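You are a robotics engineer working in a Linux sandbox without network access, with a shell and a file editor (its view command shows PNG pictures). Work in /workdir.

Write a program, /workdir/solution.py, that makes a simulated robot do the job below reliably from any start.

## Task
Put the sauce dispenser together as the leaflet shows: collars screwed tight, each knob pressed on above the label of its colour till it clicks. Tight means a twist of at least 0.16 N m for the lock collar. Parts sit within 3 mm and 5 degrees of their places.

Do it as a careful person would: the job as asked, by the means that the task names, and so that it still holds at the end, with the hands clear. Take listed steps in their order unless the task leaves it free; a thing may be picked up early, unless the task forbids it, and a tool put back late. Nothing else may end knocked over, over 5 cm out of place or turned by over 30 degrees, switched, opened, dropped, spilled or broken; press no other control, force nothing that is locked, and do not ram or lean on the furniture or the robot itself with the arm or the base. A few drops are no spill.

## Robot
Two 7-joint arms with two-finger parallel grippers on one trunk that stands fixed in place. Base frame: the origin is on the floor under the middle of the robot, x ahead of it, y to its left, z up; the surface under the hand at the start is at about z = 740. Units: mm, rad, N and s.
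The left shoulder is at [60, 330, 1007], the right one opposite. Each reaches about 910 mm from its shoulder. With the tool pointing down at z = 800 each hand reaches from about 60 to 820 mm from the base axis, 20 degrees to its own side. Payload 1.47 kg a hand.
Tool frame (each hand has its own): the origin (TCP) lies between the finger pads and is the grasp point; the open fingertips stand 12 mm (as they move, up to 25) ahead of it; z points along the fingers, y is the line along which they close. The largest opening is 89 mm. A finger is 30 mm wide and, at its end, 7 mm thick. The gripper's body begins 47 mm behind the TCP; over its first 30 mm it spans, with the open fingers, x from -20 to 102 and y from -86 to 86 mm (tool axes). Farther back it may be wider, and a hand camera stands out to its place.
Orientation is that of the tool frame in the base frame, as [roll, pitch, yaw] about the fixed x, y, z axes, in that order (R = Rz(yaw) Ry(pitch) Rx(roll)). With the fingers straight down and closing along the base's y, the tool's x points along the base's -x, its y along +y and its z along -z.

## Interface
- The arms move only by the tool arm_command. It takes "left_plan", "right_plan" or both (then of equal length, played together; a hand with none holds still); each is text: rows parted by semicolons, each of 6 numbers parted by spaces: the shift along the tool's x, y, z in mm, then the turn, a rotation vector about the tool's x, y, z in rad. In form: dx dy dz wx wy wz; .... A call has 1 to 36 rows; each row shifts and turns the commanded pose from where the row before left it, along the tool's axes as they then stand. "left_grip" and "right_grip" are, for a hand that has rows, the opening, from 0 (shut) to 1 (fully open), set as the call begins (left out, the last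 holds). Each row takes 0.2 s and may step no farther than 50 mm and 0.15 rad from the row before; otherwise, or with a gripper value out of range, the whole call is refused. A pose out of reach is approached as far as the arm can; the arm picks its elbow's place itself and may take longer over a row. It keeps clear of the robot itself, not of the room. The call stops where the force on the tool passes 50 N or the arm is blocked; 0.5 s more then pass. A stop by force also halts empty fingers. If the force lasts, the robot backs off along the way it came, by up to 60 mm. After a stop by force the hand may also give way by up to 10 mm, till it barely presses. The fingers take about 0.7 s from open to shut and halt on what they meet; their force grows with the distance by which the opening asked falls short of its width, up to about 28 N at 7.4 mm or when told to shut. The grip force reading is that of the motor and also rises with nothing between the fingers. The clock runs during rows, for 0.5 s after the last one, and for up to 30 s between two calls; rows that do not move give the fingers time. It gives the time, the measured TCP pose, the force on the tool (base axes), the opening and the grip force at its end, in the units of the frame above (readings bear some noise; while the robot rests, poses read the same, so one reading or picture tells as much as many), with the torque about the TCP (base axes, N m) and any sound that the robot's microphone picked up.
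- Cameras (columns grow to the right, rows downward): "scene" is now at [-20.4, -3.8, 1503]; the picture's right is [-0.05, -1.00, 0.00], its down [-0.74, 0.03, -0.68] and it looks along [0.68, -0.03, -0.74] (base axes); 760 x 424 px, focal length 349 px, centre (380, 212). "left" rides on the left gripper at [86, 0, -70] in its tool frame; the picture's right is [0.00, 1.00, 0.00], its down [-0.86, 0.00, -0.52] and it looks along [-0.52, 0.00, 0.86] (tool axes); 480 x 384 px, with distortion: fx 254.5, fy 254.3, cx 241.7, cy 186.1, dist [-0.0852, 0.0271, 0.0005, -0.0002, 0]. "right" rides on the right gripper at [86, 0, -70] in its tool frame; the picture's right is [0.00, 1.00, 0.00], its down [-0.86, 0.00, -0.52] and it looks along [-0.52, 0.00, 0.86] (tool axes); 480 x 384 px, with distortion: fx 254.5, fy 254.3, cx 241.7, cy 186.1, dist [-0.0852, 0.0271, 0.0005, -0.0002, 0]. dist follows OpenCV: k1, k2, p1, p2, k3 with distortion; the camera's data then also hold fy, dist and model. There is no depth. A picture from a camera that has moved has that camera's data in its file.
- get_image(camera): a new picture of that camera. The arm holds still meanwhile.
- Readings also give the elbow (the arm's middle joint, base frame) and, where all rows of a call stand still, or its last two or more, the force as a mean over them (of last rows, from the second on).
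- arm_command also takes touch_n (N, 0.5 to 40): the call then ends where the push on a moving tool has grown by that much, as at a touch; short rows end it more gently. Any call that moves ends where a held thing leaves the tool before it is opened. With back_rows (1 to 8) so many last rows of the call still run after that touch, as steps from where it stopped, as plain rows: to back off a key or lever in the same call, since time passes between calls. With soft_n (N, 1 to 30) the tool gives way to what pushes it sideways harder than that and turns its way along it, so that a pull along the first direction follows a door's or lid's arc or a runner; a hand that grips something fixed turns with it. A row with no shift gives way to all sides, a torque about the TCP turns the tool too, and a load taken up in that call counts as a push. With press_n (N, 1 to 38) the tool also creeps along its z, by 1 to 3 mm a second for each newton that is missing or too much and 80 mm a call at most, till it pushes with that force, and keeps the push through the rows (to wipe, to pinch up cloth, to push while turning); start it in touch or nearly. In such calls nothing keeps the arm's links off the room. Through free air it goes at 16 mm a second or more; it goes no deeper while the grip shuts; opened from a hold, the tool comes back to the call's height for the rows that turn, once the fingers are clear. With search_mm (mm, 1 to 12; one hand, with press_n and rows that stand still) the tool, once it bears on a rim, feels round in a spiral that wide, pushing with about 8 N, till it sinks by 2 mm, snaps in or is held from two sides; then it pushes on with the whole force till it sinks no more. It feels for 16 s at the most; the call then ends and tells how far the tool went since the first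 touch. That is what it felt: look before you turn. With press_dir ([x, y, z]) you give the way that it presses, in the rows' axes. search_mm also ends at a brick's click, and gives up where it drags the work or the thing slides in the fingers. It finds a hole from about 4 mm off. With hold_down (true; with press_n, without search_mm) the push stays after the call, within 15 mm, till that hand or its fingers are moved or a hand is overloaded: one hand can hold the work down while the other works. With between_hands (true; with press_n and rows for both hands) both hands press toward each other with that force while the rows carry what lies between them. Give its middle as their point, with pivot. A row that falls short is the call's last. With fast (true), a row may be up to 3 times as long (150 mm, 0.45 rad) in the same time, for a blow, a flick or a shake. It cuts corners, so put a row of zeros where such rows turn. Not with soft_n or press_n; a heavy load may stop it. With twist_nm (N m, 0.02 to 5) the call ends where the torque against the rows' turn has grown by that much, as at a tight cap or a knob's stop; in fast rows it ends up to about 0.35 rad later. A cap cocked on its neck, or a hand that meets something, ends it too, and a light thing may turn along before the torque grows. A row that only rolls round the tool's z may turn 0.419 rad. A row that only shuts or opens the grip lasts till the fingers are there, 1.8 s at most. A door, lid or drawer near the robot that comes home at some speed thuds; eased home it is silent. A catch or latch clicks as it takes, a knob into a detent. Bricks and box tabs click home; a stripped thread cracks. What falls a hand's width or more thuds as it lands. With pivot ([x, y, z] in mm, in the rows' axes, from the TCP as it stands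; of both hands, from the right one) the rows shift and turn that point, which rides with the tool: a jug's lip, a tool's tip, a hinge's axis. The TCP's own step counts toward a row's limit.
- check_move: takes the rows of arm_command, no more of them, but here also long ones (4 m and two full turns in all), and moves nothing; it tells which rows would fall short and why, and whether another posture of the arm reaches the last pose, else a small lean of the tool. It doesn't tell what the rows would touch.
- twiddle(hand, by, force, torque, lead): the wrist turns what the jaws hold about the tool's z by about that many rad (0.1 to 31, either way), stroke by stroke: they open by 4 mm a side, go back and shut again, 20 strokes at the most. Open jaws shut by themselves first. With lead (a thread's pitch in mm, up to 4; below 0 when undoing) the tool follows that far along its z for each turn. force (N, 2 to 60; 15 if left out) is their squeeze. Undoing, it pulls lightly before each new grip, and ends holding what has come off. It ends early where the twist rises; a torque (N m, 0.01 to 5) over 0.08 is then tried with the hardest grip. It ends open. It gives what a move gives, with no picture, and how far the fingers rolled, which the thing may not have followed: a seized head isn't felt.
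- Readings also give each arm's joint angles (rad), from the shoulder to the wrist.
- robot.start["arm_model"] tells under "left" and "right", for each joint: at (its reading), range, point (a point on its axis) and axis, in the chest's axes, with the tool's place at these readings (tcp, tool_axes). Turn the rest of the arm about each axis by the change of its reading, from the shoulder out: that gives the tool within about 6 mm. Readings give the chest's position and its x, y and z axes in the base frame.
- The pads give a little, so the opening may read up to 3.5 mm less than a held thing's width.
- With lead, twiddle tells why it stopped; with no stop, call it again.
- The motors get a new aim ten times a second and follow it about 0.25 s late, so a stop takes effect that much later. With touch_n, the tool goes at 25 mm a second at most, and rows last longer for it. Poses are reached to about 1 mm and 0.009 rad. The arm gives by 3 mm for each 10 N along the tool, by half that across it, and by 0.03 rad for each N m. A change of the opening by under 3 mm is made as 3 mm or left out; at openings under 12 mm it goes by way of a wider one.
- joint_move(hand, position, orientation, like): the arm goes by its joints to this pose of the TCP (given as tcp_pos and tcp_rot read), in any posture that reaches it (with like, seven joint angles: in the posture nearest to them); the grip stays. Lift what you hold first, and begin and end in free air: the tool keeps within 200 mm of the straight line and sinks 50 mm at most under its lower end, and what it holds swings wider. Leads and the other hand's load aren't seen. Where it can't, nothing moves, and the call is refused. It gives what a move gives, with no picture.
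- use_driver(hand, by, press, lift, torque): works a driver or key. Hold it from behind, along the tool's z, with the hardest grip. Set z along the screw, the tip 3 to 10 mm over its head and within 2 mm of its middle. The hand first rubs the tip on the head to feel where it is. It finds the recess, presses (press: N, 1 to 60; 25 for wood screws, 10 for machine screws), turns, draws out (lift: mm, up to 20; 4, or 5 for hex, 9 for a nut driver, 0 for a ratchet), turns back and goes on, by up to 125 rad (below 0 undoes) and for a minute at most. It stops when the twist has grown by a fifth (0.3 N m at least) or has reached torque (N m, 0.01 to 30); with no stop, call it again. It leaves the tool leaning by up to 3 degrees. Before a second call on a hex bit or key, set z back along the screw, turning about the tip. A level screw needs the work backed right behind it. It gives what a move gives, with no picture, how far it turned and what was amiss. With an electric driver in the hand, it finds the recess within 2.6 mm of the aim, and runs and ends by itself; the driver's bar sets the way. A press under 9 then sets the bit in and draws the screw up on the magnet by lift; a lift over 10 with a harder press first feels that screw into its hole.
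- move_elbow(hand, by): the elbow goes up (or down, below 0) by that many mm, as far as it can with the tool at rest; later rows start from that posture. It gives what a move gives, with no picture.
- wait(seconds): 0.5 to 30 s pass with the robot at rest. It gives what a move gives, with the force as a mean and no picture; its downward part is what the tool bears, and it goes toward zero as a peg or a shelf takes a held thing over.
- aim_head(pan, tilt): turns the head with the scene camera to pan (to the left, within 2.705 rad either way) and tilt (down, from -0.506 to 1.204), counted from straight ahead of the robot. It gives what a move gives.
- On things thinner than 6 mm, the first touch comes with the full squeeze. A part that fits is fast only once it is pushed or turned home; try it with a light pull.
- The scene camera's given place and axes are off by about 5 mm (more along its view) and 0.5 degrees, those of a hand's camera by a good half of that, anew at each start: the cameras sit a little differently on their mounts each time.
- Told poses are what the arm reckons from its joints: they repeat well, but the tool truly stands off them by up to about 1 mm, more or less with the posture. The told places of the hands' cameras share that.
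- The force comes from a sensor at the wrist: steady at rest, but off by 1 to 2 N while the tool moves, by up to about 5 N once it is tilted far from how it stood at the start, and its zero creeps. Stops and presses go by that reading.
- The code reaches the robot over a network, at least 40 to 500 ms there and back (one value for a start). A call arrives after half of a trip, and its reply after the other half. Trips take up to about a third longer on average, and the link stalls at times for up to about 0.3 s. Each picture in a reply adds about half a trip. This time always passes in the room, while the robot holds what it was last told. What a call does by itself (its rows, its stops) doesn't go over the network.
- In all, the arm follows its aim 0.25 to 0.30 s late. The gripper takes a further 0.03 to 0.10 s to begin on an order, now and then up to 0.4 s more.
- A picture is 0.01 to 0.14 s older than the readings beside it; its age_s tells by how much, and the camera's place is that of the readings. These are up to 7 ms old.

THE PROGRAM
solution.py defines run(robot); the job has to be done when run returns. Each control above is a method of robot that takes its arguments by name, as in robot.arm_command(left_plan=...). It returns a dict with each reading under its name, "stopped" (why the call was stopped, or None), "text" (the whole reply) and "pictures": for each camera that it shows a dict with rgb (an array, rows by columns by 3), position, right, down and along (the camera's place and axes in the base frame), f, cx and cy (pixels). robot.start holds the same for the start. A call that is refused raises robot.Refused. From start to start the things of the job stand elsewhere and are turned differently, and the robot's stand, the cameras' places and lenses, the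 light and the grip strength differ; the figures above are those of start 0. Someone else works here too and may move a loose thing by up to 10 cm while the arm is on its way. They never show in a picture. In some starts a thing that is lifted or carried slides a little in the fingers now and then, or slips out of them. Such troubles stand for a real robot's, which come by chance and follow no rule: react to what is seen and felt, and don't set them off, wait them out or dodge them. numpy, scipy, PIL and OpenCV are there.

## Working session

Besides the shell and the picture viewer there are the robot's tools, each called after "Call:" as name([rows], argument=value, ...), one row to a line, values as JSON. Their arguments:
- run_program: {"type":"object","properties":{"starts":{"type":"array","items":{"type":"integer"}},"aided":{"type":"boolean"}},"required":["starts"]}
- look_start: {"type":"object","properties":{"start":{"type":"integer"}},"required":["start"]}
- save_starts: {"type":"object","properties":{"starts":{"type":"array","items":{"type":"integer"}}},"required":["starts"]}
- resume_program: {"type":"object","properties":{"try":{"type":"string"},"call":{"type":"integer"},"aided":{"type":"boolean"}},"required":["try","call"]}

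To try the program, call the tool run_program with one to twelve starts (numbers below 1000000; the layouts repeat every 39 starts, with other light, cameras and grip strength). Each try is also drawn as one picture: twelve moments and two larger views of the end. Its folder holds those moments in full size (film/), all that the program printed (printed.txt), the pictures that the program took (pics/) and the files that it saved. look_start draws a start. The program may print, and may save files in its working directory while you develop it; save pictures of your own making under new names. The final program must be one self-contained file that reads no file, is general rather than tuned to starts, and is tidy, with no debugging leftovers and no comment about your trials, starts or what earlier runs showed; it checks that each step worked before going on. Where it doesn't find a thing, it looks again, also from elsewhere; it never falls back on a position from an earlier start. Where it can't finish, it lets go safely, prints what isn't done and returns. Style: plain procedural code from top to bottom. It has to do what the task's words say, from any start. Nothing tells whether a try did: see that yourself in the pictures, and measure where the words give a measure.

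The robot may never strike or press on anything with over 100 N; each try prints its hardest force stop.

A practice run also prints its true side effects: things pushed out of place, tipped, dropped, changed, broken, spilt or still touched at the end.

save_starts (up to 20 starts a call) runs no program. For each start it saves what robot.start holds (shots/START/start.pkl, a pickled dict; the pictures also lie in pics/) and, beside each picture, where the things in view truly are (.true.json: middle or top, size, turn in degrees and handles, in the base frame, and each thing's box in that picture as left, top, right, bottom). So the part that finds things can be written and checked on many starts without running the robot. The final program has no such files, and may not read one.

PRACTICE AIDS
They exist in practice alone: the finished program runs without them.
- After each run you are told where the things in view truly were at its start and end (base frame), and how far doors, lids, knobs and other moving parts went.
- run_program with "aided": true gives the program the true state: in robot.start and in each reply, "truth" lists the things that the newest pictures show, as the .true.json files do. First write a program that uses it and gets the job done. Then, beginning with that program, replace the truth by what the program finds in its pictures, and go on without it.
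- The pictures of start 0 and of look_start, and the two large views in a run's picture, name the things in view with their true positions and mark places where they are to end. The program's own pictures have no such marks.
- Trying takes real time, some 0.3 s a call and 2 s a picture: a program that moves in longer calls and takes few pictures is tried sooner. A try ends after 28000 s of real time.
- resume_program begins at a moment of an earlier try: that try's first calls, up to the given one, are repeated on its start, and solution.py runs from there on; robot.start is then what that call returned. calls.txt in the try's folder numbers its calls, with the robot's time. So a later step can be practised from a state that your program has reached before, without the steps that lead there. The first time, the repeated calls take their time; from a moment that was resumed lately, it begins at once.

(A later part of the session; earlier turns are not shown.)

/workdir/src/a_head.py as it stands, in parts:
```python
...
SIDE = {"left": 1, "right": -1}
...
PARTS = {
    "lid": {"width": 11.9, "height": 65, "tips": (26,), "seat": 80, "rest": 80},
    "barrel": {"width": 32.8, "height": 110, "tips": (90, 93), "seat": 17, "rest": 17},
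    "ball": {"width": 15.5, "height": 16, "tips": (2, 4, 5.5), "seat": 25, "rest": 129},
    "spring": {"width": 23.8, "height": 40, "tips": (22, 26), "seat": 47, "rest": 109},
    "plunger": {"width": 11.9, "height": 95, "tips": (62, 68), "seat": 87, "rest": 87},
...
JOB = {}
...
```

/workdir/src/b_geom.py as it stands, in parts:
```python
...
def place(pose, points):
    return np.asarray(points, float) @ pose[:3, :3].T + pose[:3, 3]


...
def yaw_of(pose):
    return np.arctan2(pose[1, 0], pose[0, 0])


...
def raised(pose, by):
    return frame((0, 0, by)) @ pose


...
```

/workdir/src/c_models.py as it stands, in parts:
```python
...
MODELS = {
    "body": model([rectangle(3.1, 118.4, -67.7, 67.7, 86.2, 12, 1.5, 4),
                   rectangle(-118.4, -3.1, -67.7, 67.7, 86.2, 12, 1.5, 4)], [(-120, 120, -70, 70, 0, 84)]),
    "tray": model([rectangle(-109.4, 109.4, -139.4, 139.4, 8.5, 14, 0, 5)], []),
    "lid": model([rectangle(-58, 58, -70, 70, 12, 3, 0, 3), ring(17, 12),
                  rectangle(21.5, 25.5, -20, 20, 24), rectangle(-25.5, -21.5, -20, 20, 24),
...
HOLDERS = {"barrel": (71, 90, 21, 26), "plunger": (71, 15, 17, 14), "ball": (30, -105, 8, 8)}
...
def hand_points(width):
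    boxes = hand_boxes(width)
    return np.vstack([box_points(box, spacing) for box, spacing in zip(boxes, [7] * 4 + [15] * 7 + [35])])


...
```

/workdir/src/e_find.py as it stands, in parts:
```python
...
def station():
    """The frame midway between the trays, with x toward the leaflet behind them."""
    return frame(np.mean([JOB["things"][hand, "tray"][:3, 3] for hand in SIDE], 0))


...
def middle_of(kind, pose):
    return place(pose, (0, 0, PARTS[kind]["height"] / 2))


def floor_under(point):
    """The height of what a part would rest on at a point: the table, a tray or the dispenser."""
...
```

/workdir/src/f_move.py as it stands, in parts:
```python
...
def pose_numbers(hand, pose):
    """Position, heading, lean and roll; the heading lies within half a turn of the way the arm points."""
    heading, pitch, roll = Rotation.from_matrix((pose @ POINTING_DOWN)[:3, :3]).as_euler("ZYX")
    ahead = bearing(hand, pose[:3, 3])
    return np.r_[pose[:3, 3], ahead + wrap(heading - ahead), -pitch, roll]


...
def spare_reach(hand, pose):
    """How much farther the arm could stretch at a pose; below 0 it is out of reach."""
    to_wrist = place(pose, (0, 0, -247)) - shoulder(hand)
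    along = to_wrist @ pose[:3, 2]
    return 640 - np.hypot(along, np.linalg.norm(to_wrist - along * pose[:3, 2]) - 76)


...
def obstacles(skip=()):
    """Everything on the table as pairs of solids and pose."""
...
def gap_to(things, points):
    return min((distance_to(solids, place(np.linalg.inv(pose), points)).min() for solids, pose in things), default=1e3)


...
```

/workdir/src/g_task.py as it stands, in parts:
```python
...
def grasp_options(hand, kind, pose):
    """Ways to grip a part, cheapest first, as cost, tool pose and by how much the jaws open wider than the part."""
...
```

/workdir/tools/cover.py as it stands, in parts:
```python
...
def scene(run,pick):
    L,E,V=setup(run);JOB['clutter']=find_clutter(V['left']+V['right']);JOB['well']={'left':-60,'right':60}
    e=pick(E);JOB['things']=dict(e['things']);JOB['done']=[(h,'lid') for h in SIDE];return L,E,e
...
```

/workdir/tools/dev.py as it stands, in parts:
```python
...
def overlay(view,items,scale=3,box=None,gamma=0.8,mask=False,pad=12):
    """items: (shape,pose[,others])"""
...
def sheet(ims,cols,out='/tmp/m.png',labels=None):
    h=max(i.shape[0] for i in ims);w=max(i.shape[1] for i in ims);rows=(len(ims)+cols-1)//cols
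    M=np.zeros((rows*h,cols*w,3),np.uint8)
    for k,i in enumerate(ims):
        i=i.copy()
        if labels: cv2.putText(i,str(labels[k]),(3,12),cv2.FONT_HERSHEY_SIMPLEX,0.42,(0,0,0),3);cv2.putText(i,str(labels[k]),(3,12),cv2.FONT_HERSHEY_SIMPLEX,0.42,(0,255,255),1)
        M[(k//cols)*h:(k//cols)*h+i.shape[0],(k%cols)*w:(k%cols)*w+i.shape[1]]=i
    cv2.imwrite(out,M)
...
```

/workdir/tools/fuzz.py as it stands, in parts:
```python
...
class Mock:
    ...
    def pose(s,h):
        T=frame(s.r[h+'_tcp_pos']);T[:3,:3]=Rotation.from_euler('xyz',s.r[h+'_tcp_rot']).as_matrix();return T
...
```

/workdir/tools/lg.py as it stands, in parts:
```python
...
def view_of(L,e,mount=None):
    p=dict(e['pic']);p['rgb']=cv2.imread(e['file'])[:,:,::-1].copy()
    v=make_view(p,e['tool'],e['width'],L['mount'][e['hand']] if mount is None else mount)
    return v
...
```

Call:
run_program(starts=[55,59,61,62,64,65,66,68,71,72,74,75], aided=true)

```text
start 55: the program ran to its end; ended at 1358 s after 751 calls; force stops 0; side effects: none; picture: runs/027_start55/film.png
truly, at the start (base frame, mm): sauce dispenser middle [544.0, -135.0, 784.0], turned 170.0 degrees; spout lid middle [665.0, 158.0, 777.0], turned -88.0 degrees; pump barrel middle [718.0, 47.0, 799.0], turned -88.0 degrees; valve ball middle [526.0, 300.0, 748.0], turned -52.0 degrees; pump spring middle [574.0, 37.0, 764.0], turned -88.0 degrees; pump plunger middle [512.0, 58.0, 791.0], turned 138.0 degrees; spout lid middle [670.0, -420.0, 777.0], turned -90.0 degrees; pump barrel middle [718.0, -307.0, 799.0], turned -90.0 degrees; valve ball middle [442.0, -366.0, 748.0], turned 26.0 degrees; pump spring middle [590.0, -326.0, 764.0], turned 101.0 degrees; pump plunger middle [643.0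, -307.0, 791.0], turned -90.0 degrees; lock collar middle [566.0, 127.0, 752.0], turned -88.0 degrees; red pump knob middle [419.0, 182.0, 751.0], turned -27.0 degrees; lock collar middle [436.0, -448.0, 748.0], turned -70.0 degrees; yellow pump knob middle [512.0, -449.0, 755.0], turned 3.0 degrees; first pump tray middle [626.0, 114.0, 753.0], turned -88.0 degrees
truly, at the end (base frame, mm): sauce dispenser middle [497.0, -96.0, 784.0], turned 169.0 degrees; spout lid middle [560.0, -94.0, 854.0], turned 169.0 degrees; pump barrel middle [557.0, -107.0, 812.0], turned 169.0 degrees; pump plunger middle [558.0, -108.0, 874.0], turned 110.0 degrees; spout lid middle [441.0, -71.0, 854.0], turned 168.0 degrees; pump barrel middle [439.0, -83.0, 812.0], turned -12.0 degrees; pump plunger middle [440.0, -83.0, 874.0], turned -58.0 degrees; lock collar middle [557.0, -107.0, 864.0], turned 179.0 degrees; red pump knob middle [558.0, -108.0, 924.0], turned -53.0 degrees; lock collar middle [439.0, -83.0, 864.0], turned 34.0 degrees; yellow pump knob middle [440.0, -83.0, 924.0], turned -50.0 degrees; teal t-shirt middle [708.0, 359.0, 788.0], its own corners (two of the hem, then the upper outer ends) [[716.0, 265.0, 748.0], [689.0, 369.0, 746.0], [837.0, 278.0, 756.0], [648.0, 290.0, 745.0]], the middle of its top edge [740.0, 469.0, 749.0], 12% lying open; second pump tray middle [629.0, -377.0, 753.0], turned -90.0 degrees; red napkin middle [573.0, -645.0, 765.0], its own corners [[520.0, -553.0, 746.0], [520.0, -698.0, 747.0], [599.0, -737.0, 789.0], [634.0, -557.0, 746.0]], 35% lying open; cane basket middle [545.0, -628.0, 760.0], turned -90.0 degrees; laundry basket middle [730.0, 367.0, 782.0], turned -90.0 degrees
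red pump: the lid slipped out of the fingers
red pump: the barrel slipped out of the fingers
red pump: the ball slipped out of the fingers
red pump: the spring is not where it was
red pump: the spring slipped out of the fingers
yellow pump: the knob slipped out of the fingers
The dispenser is assembled.
done 14 of 14, 751 calls, sim 1358 s, real 2402 s

start 59: the program ran to its end; ended at 1003 s after 568 calls; force stops 0; side effects: none; picture: runs/027_start59/film.png
truly, at the start (base frame, mm): sauce dispenser middle [679.0, -81.0, 784.0], turned -91.0 degrees; spout lid middle [761.0, 218.0, 777.0], turned -90.0 degrees; pump barrel middle [810.0, 105.0, 799.0], turned -90.0 degrees; valve ball middle [610.0, 253.0, 752.0], turned -141.0 degrees; pump spring middle [611.0, 90.0, 764.0], turned -137.0 degrees; pump plunger middle [729.0, 135.0, 791.0], turned 179.0 degrees; spout lid middle [761.0, -378.0, 777.0], turned -90.0 degrees; pump barrel middle [768.0, -251.0, 799.0], turned 149.0 degrees; valve ball middle [613.0, -342.0, 752.0], turned -19.0 degrees; pump spring middle [665.0, -260.0, 764.0], turned -90.0 degrees; pump plunger middle [605.0, -261.0, 791.0], turned 12.0 degrees; lock collar middle [537.0, 135.0, 748.0], turned -1.0 degrees; red pump knob middle [613.0, 339.0, 751.0], turned 30.0 degrees; lock collar middle [660.0, -350.0, 752.0], turned -90.0 degrees; yellow pump knob middle [558.0, -345.0, 751.0], turned 120.0 degrees
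truly, at the end (base frame, mm): sauce dispenser middle [620.0, -77.0, 784.0], turned -91.0 degrees; spout lid middle [607.0, -16.0, 854.0], turned -92.0 degrees; pump barrel middle [621.0, -17.0, 812.0], turned 178.0 degrees; spout lid middle [606.0, -136.0, 854.0], turned -92.0 degrees; pump barrel middle [621.0, -136.0, 812.0], turned 178.0 degrees; pump plunger middle [621.0, -137.0, 874.0], turned 25.0 degrees; lock collar middle [621.0, -17.0, 864.0], turned 19.0 degrees; red pump knob middle [622.0, -17.0, 924.0], turned 144.0 degrees; lock collar middle [621.0, -136.0, 864.0], turned -70.0 degrees; yellow pump knob middle [621.0, -137.0, 924.0], turned 135.0 degrees; cane basket middle [645.0, -578.0, 760.0], turned -90.0 degrees; red napkin middle [673.0, -595.0, 765.0], its own corners [[620.0, -503.0, 746.0], [620.0, -648.0, 747.0], [700.0, -688.0, 789.0], [734.0, -507.0, 746.0]], 35% lying open; teal t-shirt middle [808.0, 409.0, 788.0], its own corners (two of the hem, then the upper outer ends) [[816.0, 315.0, 748.0], [789.0, 419.0, 746.0], [937.0, 328.0, 756.0], [748.0, 340.0, 745.0]], the middle of its top edge [840.0, 519.0, 749.0], 12% lying open; second pump tray middle [720.0, -335.0, 753.0], turned -90.0 degrees; laundry basket middle [830.0, 417.0, 782.0], turned -90.0 degrees
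red pump: the spring slipped out of the fingers
red pump: the spring is not where it was
yellow pump: the collar slipped out of the fingers
red pump: the knob slipped out of the fingers
red pump: the way is out of reach
The dispenser is assembled.
done 14 of 14, 568 calls, sim 1003 s, real 1540 s

start 61: the program ran to its end; ended at 1167 s after 669 calls; force stops 0; side effects: none; picture: runs/027_start61/film.png
truly, at the start (base frame, mm): sauce dispenser middle [687.0, 24.0, 784.0], turned 179.0 degrees; spout lid middle [761.0, 318.0, 777.0], turned -90.0 degrees; pump barrel middle [810.0, 205.0, 799.0], turned -90.0 degrees; valve ball middle [555.0, 424.0, 748.0], turned 76.0 degrees; pump spring middle [628.0, 205.0, 764.0], turned 36.0 degrees; pump plunger middle [682.0, 219.0, 791.0], turned 116.0 degrees; spout lid middle [767.0, -275.0, 777.0], turned -87.0 degrees; pump barrel middle [810.0, -159.0, 799.0], turned -87.0 degrees; valve ball middle [602.0, -259.0, 752.0], turned -12.0 degrees; pump spring middle [604.0, -173.0, 764.0], turned 127.0 degrees; pump plunger middle [692.0, -150.0, 791.0], turned 91.0 degrees; lock collar middle [511.0, 266.0, 748.0], turned 97.0 degrees; red pump knob middle [617.0, 447.0, 751.0], turned 178.0 degrees; lock collar middle [664.0, -252.0, 752.0], turned -87.0 degrees; yellow pump knob middle [638.0, -313.0, 755.0], turned -87.0 degrees; second pump tray middle [724.0, -234.0, 753.0], turned -87.0 degrees
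truly, at the end (base frame, mm): sauce dispenser middle [602.0, 66.0, 784.0], turned 179.0 degrees; spout lid middle [663.0, 80.0, 854.0], turned 178.0 degrees; pump barrel middle [662.0, 66.0, 812.0], turned -92.0 degrees; pump plunger middle [663.0, 66.0, 874.0], turned 135.0 degrees; spout lid middle [543.0, 81.0, 854.0], turned 178.0 degrees; pump barrel middle [544.0, 68.0, 812.0], turned 88.0 degrees; pump plunger middle [544.0, 68.0, 874.0], turned 105.0 degrees; lock collar middle [662.0, 66.0, 864.0], turned 120.0 degrees; red pump knob middle [663.0, 66.0, 924.0], turned -1.0 degrees; lock collar middle [544.0, 68.0, 864.0], turned 25.0 degrees; yellow pump knob middle [544.0, 68.0, 924.0], turned -145.0 degrees; red napkin middle [673.0, -495.0, 765.0], its own corners [[620.0, -403.0, 746.0], [620.0, -548.0, 747.0], [700.0, -588.0, 789.0], [734.0, -407.0, 746.0]], 35% lying open; cane basket middle [645.0, -478.0, 760.0], turned -90.0 degrees; teal t-shirt middle [808.0, 509.0, 788.0], its own corners (two of the hem, then the upper outer ends) [[816.0, 415.0, 748.0], [789.0, 519.0, 746.0], [937.0, 428.0, 756.0], [748.0, 440.0, 745.0]], the middle of its top edge [840.0, 619.0, 749.0], 12% lying open; laundry basket middle [830.0, 517.0, 782.0], turned -90.0 degrees; first pump tray middle [720.0, 275.0, 753.0], turned -90.0 degrees
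yellow pump: the barrel slipped out of the fingers
yellow pump: the spring slipped out of the fingers
red pump: the plunger slipped out of the fingers
The dispenser is assembled.
done 14 of 14, 669 calls, sim 1167 s, real 2023 s

start 62: the program ran to its end; ended at 1004 s after 523 calls; force stops 0; side effects: none; picture: runs/027_start62/film.png
truly, at the start (base frame, mm): sauce dispenser middle [536.0, 80.0, 784.0], turned -170.0 degrees; spout lid middle [661.0, 368.0, 777.0], turned -90.0 degrees; pump barrel middle [710.0, 255.0, 799.0], turned -90.0 degrees; valve ball middle [529.0, 341.0, 752.0], turned 38.0 degrees; pump spring middle [715.0, 201.0, 760.0], turned -124.0 degrees; pump plunger middle [635.0, 255.0, 791.0], turned -90.0 degrees; spout lid middle [661.0, -228.0, 777.0], turned -90.0 degrees; pump barrel middle [710.0, -115.0, 799.0], turned -90.0 degrees; valve ball middle [543.0, -282.0, 752.0], turned 0.0 degrees; pump spring middle [565.0, -110.0, 764.0], turned -90.0 degrees; pump plunger middle [635.0, -115.0, 791.0], turned -90.0 degrees; lock collar middle [401.0, 314.0, 748.0], turned -115.0 degrees; red pump knob middle [515.0, 401.0, 755.0], turned -155.0 degrees; lock collar middle [452.0, -158.0, 748.0], turned 44.0 degrees; yellow pump knob middle [452.0, -240.0, 751.0], turned -18.0 degrees; second pump tray middle [620.0, -185.0, 753.0], turned -90.0 degrees
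truly, at the end (base frame, mm): sauce dispenser middle [536.0, 80.0, 784.0], turned -170.0 degrees; spout lid middle [592.0, 105.0, 854.0], turned -170.0 degrees; pump barrel middle [595.0, 91.0, 812.0], turned -170.0 degrees; valve ball middle [595.0, 91.0, 773.0], turned 18.0 degrees; pump spring middle [715.0, 201.0, 760.0], turned -124.0 degrees; pump plunger middle [635.0, 255.0, 791.0], turned -90.0 degrees; spout lid middle [459.0, 49.0, 860.0], turned 139.0 degrees; pump barrel middle [447.0, 33.0, 827.0], turned -131.0 degrees; valve ball middle [674.0, -151.0, 752.0], turned -62.0 degrees; pump spring middle [565.0, -110.0, 764.0], turned -91.0 degrees; pump plunger middle [653.0, -128.0, 790.0], turned -103.0 degrees; lock collar middle [401.0, 314.0, 748.0], turned -115.0 degrees; red pump knob middle [515.0, 401.0, 755.0], turned -155.0 degrees; lock collar middle [452.0, -158.0, 748.0], turned 44.0 degrees; yellow pump knob middle [452.0, -240.0, 751.0], turned -18.0 degrees; red napkin middle [573.0, -445.0, 765.0], its own corners [[520.0, -353.0, 746.0], [520.0, -498.0, 747.0], [600.0, -537.0, 789.0], [634.0, -357.0, 746.0]], 35% lying open
yellow pump: the lid is not where it was
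yellow pump: the lid slipped out of the fingers
yellow pump: the ball slipped out of the fingers
yellow pump: the jaws did not close on the ball
yellow pump: the jaws did not close on the ball
yellow pump: the jaws did not close on the ball
yellow pump: the jaws did not close on the ball
yellow pump: the jaws did not close on the ball
yellow pump: the ball is not seen in its place
Stopped: the ball of the yellow pump could not be fitted
Not done: ball (right hand), spring (left hand), spring (right hand), plunger (left hand), plunger (right hand), collar (left hand), collar (right hand), knob (left hand), knob (right hand)
done 5 of 14, 523 calls, sim 1004 s, real 1516 s

start 64: the program ran to its end; ended at 1047 s after 603 calls; force stops 0; side effects: none; picture: runs/027_start64/film.png
truly, at the start (base frame, mm): sauce dispenser middle [613.0, 74.0, 784.0], turned -22.0 degrees; spout lid middle [661.0, 368.0, 777.0], turned -90.0 degrees; pump barrel middle [710.0, 255.0, 799.0], turned -90.0 degrees; valve ball middle [541.0, 505.0, 748.0], turned 151.0 degrees; pump spring middle [570.0, 281.0, 764.0], turned -144.0 degrees; pump plunger middle [500.0, 262.0, 791.0], turned -179.0 degrees; spout lid middle [661.0, -228.0, 777.0], turned -90.0 degrees; pump barrel middle [710.0, -115.0, 799.0], turned -90.0 degrees; valve ball middle [398.0, -193.0, 748.0], turned -15.0 degrees; pump spring middle [578.0, -103.0, 764.0], turned -169.0 degrees; pump plunger middle [521.0, -130.0, 791.0], turned -64.0 degrees; lock collar middle [424.0, 466.0, 748.0], turned -114.0 degrees; red pump knob middle [410.0, 339.0, 751.0], turned -12.0 degrees; lock collar middle [524.0, -249.0, 752.0], turned 158.0 degrees; yellow pump knob middle [446.0, -276.0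, 751.0], turned -69.0 degrees; second pump tray middle [620.0, -185.0, 753.0], turned -90.0 degrees
truly, at the end (base frame, mm): sauce dispenser middle [559.0, 46.0, 784.0], turned -21.0 degrees; spout lid middle [499.0, 56.0, 854.0], turned -22.0 degrees; pump barrel middle [505.0, 69.0, 812.0], turned -111.0 degrees; pump plunger middle [505.0, 69.0, 874.0], turned 160.0 degrees; spout lid middle [609.0, 12.0, 854.0], turned -22.0 degrees; pump barrel middle [615.0, 26.0, 812.0], turned 68.0 degrees; pump plunger middle [615.0, 25.0, 874.0], turned -55.0 degrees; lock collar middle [505.0, 69.0, 864.0], turned 171.0 degrees; red pump knob middle [505.0, 69.0, 924.0], turned -48.0 degrees; lock collar middle [615.0, 26.0, 864.0], turned -124.0 degrees; yellow pump knob middle [615.0, 25.0, 924.0], turned -29.0 degrees; red napkin middle [573.0, -445.0, 765.0], its own corners [[520.0, -353.0, 746.0], [520.0, -498.0, 747.0], [600.0, -537.0, 789.0], [634.0, -357.0, 746.0]], 35% lying open; cane basket middle [545.0, -428.0, 760.0], turned -90.0 degrees; teal t-shirt middle [708.0, 559.0, 788.0], its own corners (two of the hem, then the upper outer ends) [[716.0, 465.0, 748.0], [689.0, 569.0, 746.0], [837.0, 478.0, 756.0], [648.0, 490.0, 745.0]], the middle of its top edge [740.0, 669.0, 749.0], 12% lying open; laundry basket middle [730.0, 567.0, 782.0], turned -90.0 degrees; first pump tray middle [620.0, 325.0, 753.0], turned -90.0 degrees
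yellow pump: the barrel slipped out of the fingers
red pump: the ball slipped out of the fingers
yellow pump: the spring slipped out of the fingers
yellow pump: the arm did not get where it was sent: out of reach
The dispenser is assembled.
done 14 of 14, 603 calls, sim 1047 s, real 1806 s

start 65: the program ran to its end; ended at 1598 s after 793 calls; force stops 0; side effects: none; picture: runs/027_start65/film.png
truly, at the start (base frame, mm): sauce dispenser middle [617.0, -117.0, 784.0], turned 5.0 degrees; spout lid middle [658.0, 162.0, 777.0], turned -86.0 degrees; pump barrel middle [715.0, 53.0, 799.0], turned -86.0 degrees; valve ball middle [500.0, 99.0, 752.0], turned -172.0 degrees; pump spring middle [514.0, 37.0, 764.0], turned -38.0 degrees; pump plunger middle [595.0, 28.0, 791.0], turned 17.0 degrees; spout lid middle [661.0, -428.0, 777.0], turned -90.0 degrees; pump barrel middle [710.0, -315.0, 799.0], turned -90.0 degrees; valve ball middle [437.0, -399.0, 748.0], turned 110.0 degrees; pump spring middle [565.0, -310.0, 764.0], turned -90.0 degrees; pump plunger middle [520.0, -311.0, 791.0], turned 37.0 degrees; lock collar middle [559.0, 127.0, 752.0], turned -86.0 degrees; red pump knob middle [409.0, 185.0, 751.0], turned 73.0 degrees; lock collar middle [507.0, -404.0, 752.0], turned -168.0 degrees; yellow pump knob middle [503.0, -466.0, 755.0], turned 1.0 degrees; first pump tray middle [620.0, 116.0, 753.0], turned -86.0 degrees
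truly, at the end (base frame, mm): sauce dispenser middle [599.0, -94.0, 784.0], turned 4.0 degrees; spout lid middle [540.0, -113.0, 854.0], turned 2.0 degrees; pump barrel middle [540.0, -98.0, 812.0], turned -178.0 degrees; pump plunger middle [540.0, -98.0, 874.0], turned -31.0 degrees; spout lid middle [660.0, -104.0, 854.0], turned 3.0 degrees; pump barrel middle [659.0, -89.0, 812.0], turned -87.0 degrees; pump plunger middle [660.0, -89.0, 874.0], turned -105.0 degrees; lock collar middle [540.0, -98.0, 864.0], turned 177.0 degrees; red pump knob middle [540.0, -98.0, 924.0], turned 68.0 degrees; lock collar middle [659.0, -89.0, 864.0], turned 50.0 degrees; yellow pump knob middle [660.0, -89.0, 924.0], turned -70.0 degrees; teal t-shirt middle [708.0, 359.0, 788.0], its own corners (two of the hem, then the upper outer ends) [[716.0, 265.0, 748.0], [689.0, 369.0, 746.0], [837.0, 278.0, 756.0], [648.0, 290.0, 745.0]], the middle of its top edge [740.0, 469.0, 749.0], 12% lying open; second pump tray middle [620.0, -385.0, 753.0], turned -90.0 degrees; red napkin middle [573.0, -645.0, 765.0], its own corners [[520.0, -553.0, 746.0], [520.0, -698.0, 747.0], [599.0, -737.0, 789.0], [634.0, -557.0, 746.0]], 35% lying open; cane basket middle [545.0, -628.0, 760.0], turned -90.0 degrees; laundry basket middle [730.0, 367.0, 782.0], turned -90.0 degrees
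red pump: the barrel slipped out of the fingers
red pump: the barrel is not where it was
red pump: the plunger is not where it was
yellow pump: the plunger slipped out of the fingers
yellow pump: the jaws did not close on the plunger
red pump: the knob slipped out of the fingers
The dispenser is assembled.
done 14 of 14, 793 calls, sim 1598 s, real 2883 s

start 66: the program ran to its end; ended at 1014 s after 571 calls; force stops 0; side effects: none; picture: runs/027_start66/film.png
truly, at the start (base frame, mm): sauce dispenser middle [629.0, 21.0, 784.0], turned -86.0 degrees; spout lid middle [711.0, 318.0, 777.0], turned -90.0 degrees; pump barrel middle [760.0, 205.0, 799.0], turned -90.0 degrees; valve ball middle [520.0, 387.0, 748.0], turned 166.0 degrees; pump spring middle [558.0, 192.0, 764.0], turned -83.0 degrees; pump plunger middle [662.0, 181.0, 791.0], turned -151.0 degrees; spout lid middle [711.0, -278.0, 777.0], turned -90.0 degrees; pump barrel middle [760.0, -165.0, 799.0], turned -90.0 degrees; valve ball middle [564.0, -242.0, 752.0], turned 105.0 degrees; pump spring middle [604.0, -176.0, 764.0], turned -7.0 degrees; pump plunger middle [713.0, -188.0, 791.0], turned 96.0 degrees; lock collar middle [463.0, 253.0, 748.0], turned -84.0 degrees; red pump knob middle [468.0, 315.0, 751.0], turned 96.0 degrees; lock collar middle [610.0, -250.0, 752.0], turned -90.0 degrees; yellow pump knob middle [488.0, -328.0, 751.0], turned 34.0 degrees; second pump tray middle [670.0, -235.0, 753.0], turned -90.0 degrees
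truly, at the end (base frame, mm): sauce dispenser middle [629.0, 21.0, 784.0], turned -86.0 degrees; spout lid middle [611.0, 80.0, 854.0], turned -88.0 degrees; pump barrel middle [625.0, 81.0, 812.0], turned -178.0 degrees; pump plunger middle [626.0, 80.0, 874.0], turned 137.0 degrees; spout lid middle [618.0, -40.0, 854.0], turned -88.0 degrees; pump barrel middle [632.0, -39.0, 812.0], turned 2.0 degrees; pump plunger middle [632.0, -39.0, 874.0], turned 113.0 degrees; lock collar middle [625.0, 81.0, 864.0], turned -105.0 degrees; red pump knob middle [626.0, 80.0, 924.0], turned 70.0 degrees; lock collar middle [632.0, -39.0, 864.0], turned 9.0 degrees; yellow pump knob middle [632.0, -39.0, 924.0], turned 66.0 degrees; red napkin middle [623.0, -495.0, 765.0], its own corners [[570.0, -403.0, 746.0], [570.0, -548.0, 747.0], [650.0, -587.0, 789.0], [684.0, -407.0, 746.0]], 35% lying open; cane basket middle [595.0, -478.0, 760.0], turned -90.0 degrees; teal t-shirt middle [758.0, 509.0, 788.0], its own corners (two of the hem, then the upper outer ends) [[766.0, 415.0, 748.0], [739.0, 519.0, 746.0], [887.0, 428.0, 756.0], [698.0, 440.0, 745.0]], the middle of its top edge [790.0, 619.0, 749.0], 12% lying open; laundry basket middle [780.0, 517.0, 782.0], turned -90.0 degrees; first pump tray middle [670.0, 275.0, 753.0], turned -90.0 degrees
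red pump: the barrel slipped out of the fingers
yellow pump: the spring slipped out of the fingers
red pump: the plunger slipped out of the fingers
The dispenser is assembled.
done 14 of 14, 571 calls, sim 1014 s, real 1668 s

start 68: the program ran to its end; ended at 373 s after 201 calls; force stops 0; side effects: none; picture: runs/027_start68/film.png
truly, at the start (base frame, mm): sauce dispenser middle [597.0, -134.0, 784.0], turned -16.0 degrees; spout lid middle [711.0, 168.0, 777.0], turned -90.0 degrees; pump barrel middle [760.0, 55.0, 799.0], turned -90.0 degrees; valve ball middle [495.0, 106.0, 748.0], turned -161.0 degrees; pump spring middle [653.0, 30.0, 764.0], turned -31.0 degrees; pump plunger middle [550.0, 47.0, 791.0], turned 167.0 degrees; spout lid middle [713.0, -414.0, 777.0], turned -91.0 degrees; pump barrel middle [764.0, -301.0, 799.0], turned -91.0 degrees; valve ball middle [588.0, -397.0, 752.0], turned 156.0 degrees; pump spring middle [717.0, -277.0, 764.0], turned 88.0 degrees; pump plunger middle [576.0, -299.0, 791.0], turned 118.0 degrees; lock collar middle [475.0, 230.0, 748.0], turned -141.0 degrees; red pump knob middle [554.0, 139.0, 755.0], turned 25.0 degrees; lock collar middle [584.0, -451.0, 752.0], turned 64.0 degrees; yellow pump knob middle [489.0, -397.0, 751.0], turned -120.0 degrees; first pump tray middle [670.0, 125.0, 753.0], turned -90.0 degrees
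truly, at the end (base frame, mm): sauce dispenser middle [597.0, -134.0, 784.0], turned -16.0 degrees; spout lid middle [537.0, -131.0, 854.0], turned -17.0 degrees; pump barrel middle [783.0, 99.0, 776.0], turned 120.0 degrees; valve ball middle [495.0, 106.0, 748.0], turned -161.0 degrees; pump spring middle [653.0, 30.0, 764.0], turned -31.0 degrees; pump plunger middle [550.0, 47.0, 791.0], turned 167.0 degrees; spout lid middle [650.0, -164.0, 854.0], turned -16.0 degrees; pump barrel middle [654.0, -150.0, 812.0], turned -16.0 degrees; valve ball middle [588.0, -397.0, 752.0], turned 156.0 degrees; pump spring middle [717.0, -277.0, 764.0], turned 88.0 degrees; pump plunger middle [576.0, -299.0, 791.0], turned 118.0 degrees; lock collar middle [475.0, 230.0, 748.0], turned -141.0 degrees; red pump knob middle [554.0, 139.0, 755.0], turned 25.0 degrees; lock collar middle [584.0, -451.0, 752.0], turned 64.0 degrees; yellow pump knob middle [489.0, -397.0, 751.0], turned -120.0 degrees; teal t-shirt middle [758.0, 359.0, 788.0], its own corners (two of the hem, then the upper outer ends) [[766.0, 265.0, 748.0], [739.0, 369.0, 746.0], [887.0, 278.0, 756.0], [698.0, 290.0, 745.0]], the middle of its top edge [790.0, 469.0, 749.0], 12% lying open
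red pump: the barrel slipped out of the fingers
Stopped: the barrel of the red pump could not be fitted
Not done: barrel (left hand), ball (left hand), ball (right hand), spring (left hand), spring (right hand), plunger (left hand), plunger (right hand), collar (left hand), collar (right hand), knob (left hand), knob (right hand)
done 3 of 14, 201 calls, sim 372 s, real 686 s

start 71: the program ran to its end; ended at 888 s after 621 calls; force stops 0; side effects: none; picture: runs/027_start71/film.png
truly, at the start (base frame, mm): sauce dispenser middle [682.0, -127.0, 784.0], turned -18.0 degrees; spout lid middle [717.0, 159.0, 777.0], turned -91.0 degrees; pump barrel middle [764.0, 44.0, 799.0], turned -91.0 degrees; valve ball middle [495.0, 195.0, 748.0], turned 35.0 degrees; pump spring middle [638.0, 64.0, 764.0], turned -3.0 degrees; pump plunger middle [711.0, 72.0, 791.0], turned -81.0 degrees; spout lid middle [711.0, -428.0, 777.0], turned -90.0 degrees; pump barrel middle [760.0, -315.0, 799.0], turned -90.0 degrees; valve ball middle [563.0, -410.0, 752.0], turned 115.0 degrees; pump spring middle [557.0, -329.0, 764.0], turned -30.0 degrees; pump plunger middle [685.0, -315.0, 791.0], turned -90.0 degrees; lock collar middle [555.0, 304.0, 748.0], turned -2.0 degrees; red pump knob middle [560.0, 184.0, 755.0], turned -11.0 degrees; lock collar middle [610.0, -400.0, 752.0], turned -90.0 degrees; yellow pump knob middle [487.0, -409.0, 751.0], turned 101.0 degrees; second pump tray middle [670.0, -385.0, 753.0], turned -90.0 degrees
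truly, at the end (base frame, mm): sauce dispenser middle [623.0, -113.0, 784.0], turned -19.0 degrees; spout lid middle [561.0, -107.0, 854.0], turned -20.0 degrees; pump barrel middle [566.0, -94.0, 812.0], turned -110.0 degrees; pump plunger middle [567.0, -94.0, 874.0], turned -102.0 degrees; spout lid middle [675.0, -145.0, 854.0], turned -20.0 degrees; pump barrel middle [680.0, -132.0, 812.0], turned -110.0 degrees; pump plunger middle [680.0, -132.0, 874.0], turned -80.0 degrees; lock collar middle [566.0, -94.0, 864.0], turned -13.0 degrees; red pump knob middle [567.0, -94.0, 924.0], turned -160.0 degrees; lock collar middle [680.0, -132.0, 864.0], turned -86.0 degrees; yellow pump knob middle [680.0, -132.0, 924.0], turned 129.0 degrees; second pump tray middle [670.0, -385.0, 753.0], turned -90.0 degrees; teal t-shirt middle [757.0, 359.0, 788.0], its own corners (two of the hem, then the upper outer ends) [[766.0, 265.0, 748.0], [739.0, 369.0, 746.0], [886.0, 278.0, 756.0], [698.0, 290.0, 745.0]], the middle of its top edge [790.0, 469.0, 749.0], 12% lying open; red napkin middle [623.0, -645.0, 765.0], its own corners [[570.0, -553.0, 746.0], [570.0, -698.0, 747.0], [650.0, -737.0, 789.0], [684.0, -557.0, 746.0]], 35% lying open; cane basket middle [595.0, -628.0, 760.0], turned -90.0 degrees; laundry basket middle [780.0, 367.0, 782.0], turned -90.0 degrees
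yellow pump: the ball slipped out of the fingers
red pump: the spring is not where it was
red pump: the spring slipped out of the fingers
red pump: the knob slipped out of the fingers
The dispenser is assembled.
done 14 of 14, 621 calls, sim 888 s, real 1468 s

start 72: the program ran to its end; ended at 871 s after 584 calls; force stops 0; side effects: none; picture: runs/027_start72/film.png
truly, at the start (base frame, mm): sauce dispenser middle [690.0, 18.0, 784.0], turned -172.0 degrees; spout lid middle [711.0, 318.0, 777.0], turned -90.0 degrees; pump barrel middle [760.0, 205.0, 799.0], turned -90.0 degrees; valve ball middle [595.0, 425.0, 748.0], turned 119.0 degrees; pump spring middle [824.0, 257.0, 760.0], turned 97.0 degrees; pump plunger middle [547.0, 190.0, 791.0], turned 65.0 degrees; spout lid middle [718.0, -269.0, 777.0], turned -85.0 degrees; pump barrel middle [757.0, -152.0, 799.0], turned -85.0 degrees; valve ball middle [594.0, -224.0, 752.0], turned -22.0 degrees; pump spring middle [633.0, -149.0, 764.0], turned 113.0 degrees; pump plunger middle [682.0, -159.0, 791.0], turned -85.0 degrees; lock collar middle [610.0, 290.0, 752.0], turned -90.0 degrees; red pump knob middle [510.0, 321.0, 751.0], turned 0.0 degrees; lock collar middle [615.0, -250.0, 752.0], turned -85.0 degrees; yellow pump knob middle [559.0, -278.0, 755.0], turned -1.0 degrees; first pump tray middle [670.0, 275.0, 753.0], turned -90.0 degrees
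truly, at the end (base frame, mm): sauce dispenser middle [607.0, 59.0, 784.0], turned -171.0 degrees; spout lid middle [664.0, 84.0, 854.0], turned -171.0 degrees; pump barrel middle [666.0, 69.0, 812.0], turned -171.0 degrees; pump spring middle [824.0, 257.0, 760.0], turned 97.0 degrees; pump plunger middle [547.0, 190.0, 791.0], turned 65.0 degrees; spout lid middle [546.0, 65.0, 854.0], turned -171.0 degrees; pump barrel middle [549.0, 52.0, 812.0], turned -81.0 degrees; pump plunger middle [682.0, -159.0, 791.0], turned -85.0 degrees; lock collar middle [610.0, 290.0, 752.0], turned -90.0 degrees; red pump knob middle [510.0, 321.0, 751.0], turned 0.0 degrees; lock collar middle [615.0, -250.0, 752.0], turned -85.0 degrees; yellow pump knob middle [559.0, -278.0, 755.0], turned -1.0 degrees; red napkin middle [623.0, -495.0, 765.0], its own corners [[570.0, -403.0, 746.0], [570.0, -548.0, 747.0], [650.0, -587.0, 789.0], [684.0, -407.0, 746.0]], 35% lying open; cane basket middle [595.0, -478.0, 760.0], turned -90.0 degrees; teal t-shirt middle [758.0, 509.0, 788.0], its own corners (two of the hem, then the upper outer ends) [[766.0, 415.0, 748.0], [739.0, 519.0, 746.0], [887.0, 428.0, 756.0], [698.0, 440.0, 745.0]], the middle of its top edge [790.0, 619.0, 749.0], 12% lying open; laundry basket middle [780.0, 517.0, 782.0], turned -90.0 degrees
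red pump: the lid slipped out of the fingers
red pump: the barrel slipped out of the fingers
yellow pump: the spring slipped out of the fingers
red pump: there is no room to grip the spring
red pump: there is no room to grip the spring
red pump: there is no room to grip the spring
red pump: there is no room to grip the spring
red pump: there is no room to grip the spring
red pump: there is no room to grip the spring
red pump: there is no room to grip the spring
Stopped: the spring of the red pump could not be fitted
Not done: spring (left hand), plunger (left hand), plunger (right hand), collar (left hand), collar (right hand), knob (left hand), knob (right hand)
done 7 of 14, 584 calls, sim 871 s, real 1475 s

start 74: the program ran to its end; ended at 1035 s after 670 calls; force stops 0; side effects: none; picture: runs/027_start74/film.png
truly, at the start (base frame, mm): sauce dispenser middle [673.0, 98.0, 784.0], turned 180.0 degrees; spout lid middle [761.0, 368.0, 777.0], turned -90.0 degrees; pump barrel middle [810.0, 255.0, 799.0], turned -90.0 degrees; valve ball middle [576.0, 444.0, 748.0], turned -132.0 degrees; pump spring middle [665.0, 250.0, 764.0], turned -90.0 degrees; pump plunger middle [749.0, 281.0, 791.0], turned -100.0 degrees; spout lid middle [761.0, -228.0, 777.0], turned -90.0 degrees; pump barrel middle [810.0, -115.0, 799.0], turned -90.0 degrees; valve ball middle [615.0, -264.0, 752.0], turned 147.0 degrees; pump spring middle [640.0, -134.0, 764.0], turned 148.0 degrees; pump plunger middle [686.0, -132.0, 791.0], turned -96.0 degrees; lock collar middle [625.0, 369.0, 752.0], turned -127.0 degrees; red pump knob middle [505.0, 329.0, 751.0], turned 39.0 degrees; lock collar middle [660.0, -200.0, 752.0], turned -90.0 degrees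; yellow pump knob middle [560.0, -214.0, 751.0], turned -56.0 degrees; first pump tray middle [720.0, 325.0, 753.0], turned -90.0 degrees
truly, at the end (base frame, mm): sauce dispenser middle [607.0, 94.0, 784.0], turned -179.0 degrees; spout lid middle [668.0, 109.0, 854.0], turned 179.0 degrees; pump barrel middle [668.0, 95.0, 812.0], turned -91.0 degrees; pump plunger middle [668.0, 95.0, 874.0], turned -123.0 degrees; spout lid middle [548.0, 108.0, 854.0], turned 179.0 degrees; pump barrel middle [548.0, 94.0, 812.0], turned -91.0 degrees; pump plunger middle [547.0, 95.0, 874.0], turned -46.0 degrees; lock collar middle [668.0, 95.0, 864.0], turned -135.0 degrees; red pump knob middle [668.0, 95.0, 924.0], turned 24.0 degrees; lock collar middle [548.0, 94.0, 864.0], turned -55.0 degrees; yellow pump knob middle [547.0, 95.0, 924.0], turned 12.0 degrees; red napkin middle [673.0, -445.0, 765.0], its own corners [[620.0, -353.0, 746.0], [620.0, -498.0, 747.0], [700.0, -538.0, 789.0], [734.0, -357.0, 746.0]], 35% lying open; cane basket middle [645.0, -428.0, 760.0], turned -90.0 degrees; teal t-shirt middle [808.0, 559.0, 788.0], its own corners (two of the hem, then the upper outer ends) [[816.0, 465.0, 748.0], [789.0, 569.0, 746.0], [937.0, 478.0, 756.0], [748.0, 490.0, 745.0]], the middle of its top edge [840.0, 669.0, 749.0], 12% lying open; first pump tray middle [720.0, 325.0, 753.0], turned -90.0 degrees; laundry basket middle [830.0, 567.0, 782.0], turned -90.0 degrees
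red pump: the lid slipped out of the fingers
red pump: the lid is not seen in its place
yellow pump: the ball slipped out of the fingers
yellow pump: the plunger slipped out of the fingers
yellow pump: the knob is not where it was
yellow pump: the knob slipped out of the fingers
The dispenser is assembled.
done 14 of 14, 670 calls, sim 1035 s, real 1659 s

start 75: the program ran to its end; ended at 1257 s after 498 calls; force stops 0; side effects: none; picture: runs/027_start75/film.png
truly, at the start (base frame, mm): sauce dispenser middle [580.0, 1.0, 784.0], turned -171.0 degrees; spout lid middle [711.0, 318.0, 777.0], turned -90.0 degrees; pump barrel middle [760.0, 205.0, 799.0], turned -90.0 degrees; valve ball middle [476.0, 324.0, 748.0], turned 80.0 degrees; pump spring middle [518.0, 161.0, 760.0], turned -53.0 degrees; pump plunger middle [685.0, 205.0, 791.0], turned -90.0 degrees; spout lid middle [711.0, -278.0, 777.0], turned -90.0 degrees; pump barrel middle [760.0, -165.0, 799.0], turned -90.0 degrees; valve ball middle [556.0, -277.0, 752.0], turned -111.0 degrees; pump spring middle [557.0, -149.0, 764.0], turned 0.0 degrees; pump plunger middle [685.0, -165.0, 791.0], turned -90.0 degrees; lock collar middle [563.0, 464.0, 748.0], turned 54.0 degrees; red pump knob middle [482.0, 274.0, 751.0], turned -91.0 degrees; lock collar middle [610.0, -250.0, 752.0], turned -90.0 degrees; yellow pump knob middle [488.0, -269.0, 751.0], turned -129.0 degrees; second pump tray middle [670.0, -235.0, 753.0], turned -90.0 degrees
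truly, at the end (base frame, mm): sauce dispenser middle [580.0, 1.0, 784.0], turned -171.0 degrees; spout lid middle [637.0, 26.0, 854.0], turned -171.0 degrees; pump barrel middle [640.0, 11.0, 812.0], turned -171.0 degrees; pump plunger middle [640.0, 10.0, 874.0], turned -110.0 degrees; spout lid middle [519.0, 7.0, 854.0], turned -171.0 degrees; pump barrel middle [522.0, -7.0, 812.0], turned -81.0 degrees; pump plunger middle [536.0, -106.0, 750.0], turned -76.0 degrees; lock collar middle [563.0, 464.0, 748.0], turned 54.0 degrees; red pump knob middle [482.0, 274.0, 751.0], turned -91.0 degrees; lock collar middle [610.0, -250.0, 752.0], turned -90.0 degrees; yellow pump knob middle [488.0, -269.0, 751.0], turned -129.0 degrees; red napkin middle [623.0, -495.0, 765.0], its own corners [[570.0, -403.0, 746.0], [570.0, -548.0, 747.0], [650.0, -587.0, 789.0], [684.0, -407.0, 746.0]], 35% lying open; cane basket middle [595.0, -478.0, 760.0], turned -90.0 degrees; teal t-shirt middle [758.0, 509.0, 788.0], its own corners (two of the hem, then the upper outer ends) [[766.0, 415.0, 748.0], [739.0, 519.0, 746.0], [887.0, 428.0, 756.0], [698.0, 440.0, 745.0]], the middle of its top edge [790.0, 619.0, 749.0], 12% lying open; laundry basket middle [780.0, 517.0, 782.0], turned -90.0 degrees; first pump tray middle [670.0, 275.0, 753.0], turned -90.0 degrees
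red pump: the barrel slipped out of the fingers
yellow pump: the plunger slipped out of the fingers
yellow pump: there is no room to grip the plunger
yellow pump: there is no room to grip the plunger
yellow pump: there is no room to grip the plunger
yellow pump: there is no room to grip the plunger
yellow pump: there is no room to grip the plunger
yellow pump: there is no room to grip the plunger
Stopped: the plunger of the yellow pump could not be fitted
Not done: plunger (right hand), collar (left hand), collar (right hand), knob (left hand), knob (right hand)
done 9 of 14, 498 calls, sim 1256 s, real 1977 s
```

```bash
cd /workdir; grep -n "spring" runs/027_start72/log.txt | tail -22 | cut -c1-200; cat > /tmp/a.py <<'E'
import sys;sys.argv=['x'];exec(open('tools/cover.py').read().split("if __name__=='__main__':\n    if")[0])
import collections
def why(key):
    kind=key[1];pose=JOB['things'][key];print(middle_of(kind,pose),pose[:3,2],'station',station()[:3,3],'body',JOB['things']['','body'][:3,3],yaw_of(JOB['things']['','body']))
    names=[k for k in JOB['things'] if k!=key]+[(h,k+' holder') for h in SIDE for k in HOLDERS]+['leaflet']
    th=obstacles(skip=[key])
    for hand in SIDE:
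        RR=[];O=grasp_options(hand,kind,pose);c=collections.Counter()
        for cost,tool,op in O:
            if op!=9: continue
            op+=PARTS[kind]['width']
            P=place(tool,np.vstack([hand_points(op),hand_points(PARTS[kind]['width'])]))
            if P[:,2].min()<floor_under(middle_of(kind,pose))+.5: c['floor']+=1;continue
            if gap_to([(MODELS[kind]['solids'],pose)],P)<-1.5: c['own']+=1;continue
            g=[gap_to([t],P) for t in th];i=np.argmin(g);RR.append((round(g[i],1),names[i],pose_numbers(hand,tool),round(sorted(g)[1],1),names[np.argsort(g)[1]],round(spare_reach(hand,raised(tool,40)))))
        RR.sort(key=lambda r:-r[0]);print(hand,len(O),c)
        for r in RR[:6]: print('   ',r)
if __name__=='__main__':
  ims=[]
  for s,key in ((72,('left','spring')),(75,('right','plunger'))):
    L,E,e=scene('027_start%d'%s,lambda E:[e for e in E if e['stage'] and e['stage'][-1][0]=='measure_from_above'][-1]);why(key)
    ims.append(overlay(view_of(L,e),[(MODELS[key[1]],e['things'][key])],1.6))
  sheet(ims,2)
E
cp /tmp/a.py tools/why.py; python3 /tmp/a.py
```

```text
193: 751.4 #492   loose spring q 0.68 [824.9, 257.7, 760.3] err [0.9, 0.7, 0.3] yaw 0.0 tilt 0.0/0
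194: 751.4 #492   inspect ('left', 'spring') [824.7, 257.9, 760.5] True
195: 751.4 #492 SEARCHED ('left', 'spring') True [824.9, 257.7, 760.3] err [0.9, 0.7, 0.3] yaw 0.0 tilt 0.0/0
196: 757.5 #495   loose spring q 0.59 [824.7, 257.6, 760.6] err [0.7, 0.6, 0.6] yaw 0.0 tilt 0.0/0
205: 757.5 #503 GRASP left ('left', 'spring') none
206: 757.5 #503 GRASP right ('left', 'spring') none
207: 757.5 #503 TROUBLE in ('pick_up',) there is no room to grip the spring
209: 809.9 #533   loose spring q 0.66 [824.8, 257.9, 760.4] err [0.8, 0.9, 0.4] yaw 0.0 tilt 0.0/0
210: 809.9 #533   inspect ('left', 'spring') [824.7, 258.0, 760.1] True
211: 809.9 #533 SEARCHED ('left', 'spring') True [824.8, 257.9, 760.4] err [0.8, 0.9, 0.4] yaw 0.0 tilt 0.0/0
212: 816.0 #536   loose spring q 0.63 [824.7, 257.7, 760.6] err [0.7, 0.7, 0.6] yaw 0.0 tilt 0.0/0
221: 816.0 #544 GRASP left ('left', 'spring') none
222: 816.0 #544 GRASP right ('left', 'spring') none
223: 816.0 #544 TROUBLE in ('pick_up',) there is no room to grip the spring
224: 858.5 #569   loose spring q 0.64 [824.5, 257.9, 760.5] err [0.5, 0.9, 0.5] yaw 0.0 tilt 0.0/0
225: 858.5 #569   inspect ('left', 'spring') [824.9, 257.6, 760.5] True
226: 858.5 #569 SEARCHED ('left', 'spring') True [824.5, 257.9, 760.5] err [0.5, 0.9, 0.5] yaw 0.0 tilt 0.0/0
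227: 864.7 #572   loose spring q 0.65 [824.7, 257.7, 760.7] err [0.7, 0.7, 0.7] yaw 0.0 tilt 0.0/0
236: 864.7 #580 GRASP left ('left', 'spring') none
237: 864.7 #580 GRASP right ('left', 'spring') none
238: 864.7 #580 TROUBLE in ('pick_up',) there is no room to grip the spring
239: 864.7 #580 FAILED left spring
[824.53 257.92 760.53] [0. 0. 1.] station [672.03  23.4  740.  ] body [607.8   60.51 739.89] -2.984911243947011
left 312 Counter()
    (np.float64(10.3), ('left', 'tray'), array([817.71, 266.43, 788.36,   2.25,  -0.38,   0.  ]), np.float64(11.7), 'leaflet', 13)
    (np.float64(10.3), ('left', 'tray'), array([816.3 , 265.07, 788.36,   2.43,  -0.38,   0.  ]), np.float64(10.4), 'leaflet', 25)
    (np.float64(8.0), 'leaflet', array([820.62, 262.81, 786.21,   2.25,  -0.38,   0.  ]), np.float64(8.2), ('left', 'tray'), 10)
    (np.float64(8.0), 'leaflet', array([820.62, 262.81, 790.21,   2.25,  -0.38,   0.  ]), np.float64(12.2), ('left', 'tray'), 10)
    (np.float64(7.2), 'leaflet', array([815.15, 263.49, 788.36,   2.61,  -0.38,   0.  ]), np.float64(10.3), ('left', 'tray'), 35)
    (np.float64(6.9), 'leaflet', array([819.8 , 262.03, 786.21,   2.43,  -0.38,   0.  ]), np.float64(8.2), ('left', 'tray'), 22)
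right 0 Counter()
[ 535.85 -104.76  750.  ] [-0.99 -0.13 -0.09] station [670.51  19.07 740.  ] body [581.12   1.96 738.71] -2.9822810770792048
left 11218 Counter({'floor': 5148, 'own': 64})
    (np.float64(-8.7), ('', 'body'), array([ 497.75, -109.68,  770.5 ,    0.13,    0.8 ,   -0.  ]), np.float64(0.1), ('right', 'lid'), 180)
    (np.float64(-8.7), ('', 'body'), array([ 493.09, -110.28,  766.19,    0.13,    1.1 ,   -0.  ]), np.float64(15.3), ('right', 'tray'), 188)
    (np.float64(-8.7), ('', 'body'), array([ 491.32, -110.51,  767.1 ,    0.13,    1.1 ,   -0.  ]), np.float64(17.3), ('right', 'tray'), 189)
    (np.float64(-8.8), ('', 'body'), array([ 494.41, -110.11,  769.04,    0.13,    0.95,   -0.  ]), np.float64(9.2), ('right', 'lid'), 186)
    (np.float64(-9.7), ('', 'body'), array([ 507.13, -108.47,  768.47,    0.13,    1.1 ,   -0.  ]), np.float64(4.5), ('right', 'tray'), 183)
    (np.float64(-11.5), ('', 'body'), array([ 508.9 , -108.24,  767.57,    0.13,    1.1 ,   -0.  ]), np.float64(3.0), ('right', 'tray'), 182)
right 10438 Counter({'floor': 4769, 'own': 60})
    (np.float64(-5.2), ('', 'body'), array([ 550.42, -111.44,  771.32,    0.16,    0.01,    0.4 ]), np.float64(-4.2), ('right', 'lid'), 196)
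    (np.float64(-5.3), ('', 'body'), array([ 544.5 , -112.41,  771.28,    0.16,    0.01,    0.4 ]), np.float64(-4.2), ('right', 'lid'), 202)
    (np.float64(-5.3), ('', 'body'), array([ 539.56, -113.21,  771.25,    0.16,    0.01,    0.4 ]), np.float64(-4.1), ('right', 'lid'), 207)
    (np.float64(-8.7), ('', 'body'), array([ 497.75, -109.68,  770.5 ,    0.13,    0.8 ,   -0.  ]), np.float64(0.1), ('right', 'lid'), 362)
    (np.float64(-8.7), ('', 'body'), array([ 493.09, -110.28,  766.19,    0.13,    1.1 ,   -0.  ]), np.float64(15.3), ('right', 'tray'), 373)
    (np.float64(-8.7), ('', 'body'), array([ 491.32, -110.51,  767.1 ,    0.13,    1.1 ,   -0.  ]), np.float64(17.3), ('right', 'tray'), 375)
```

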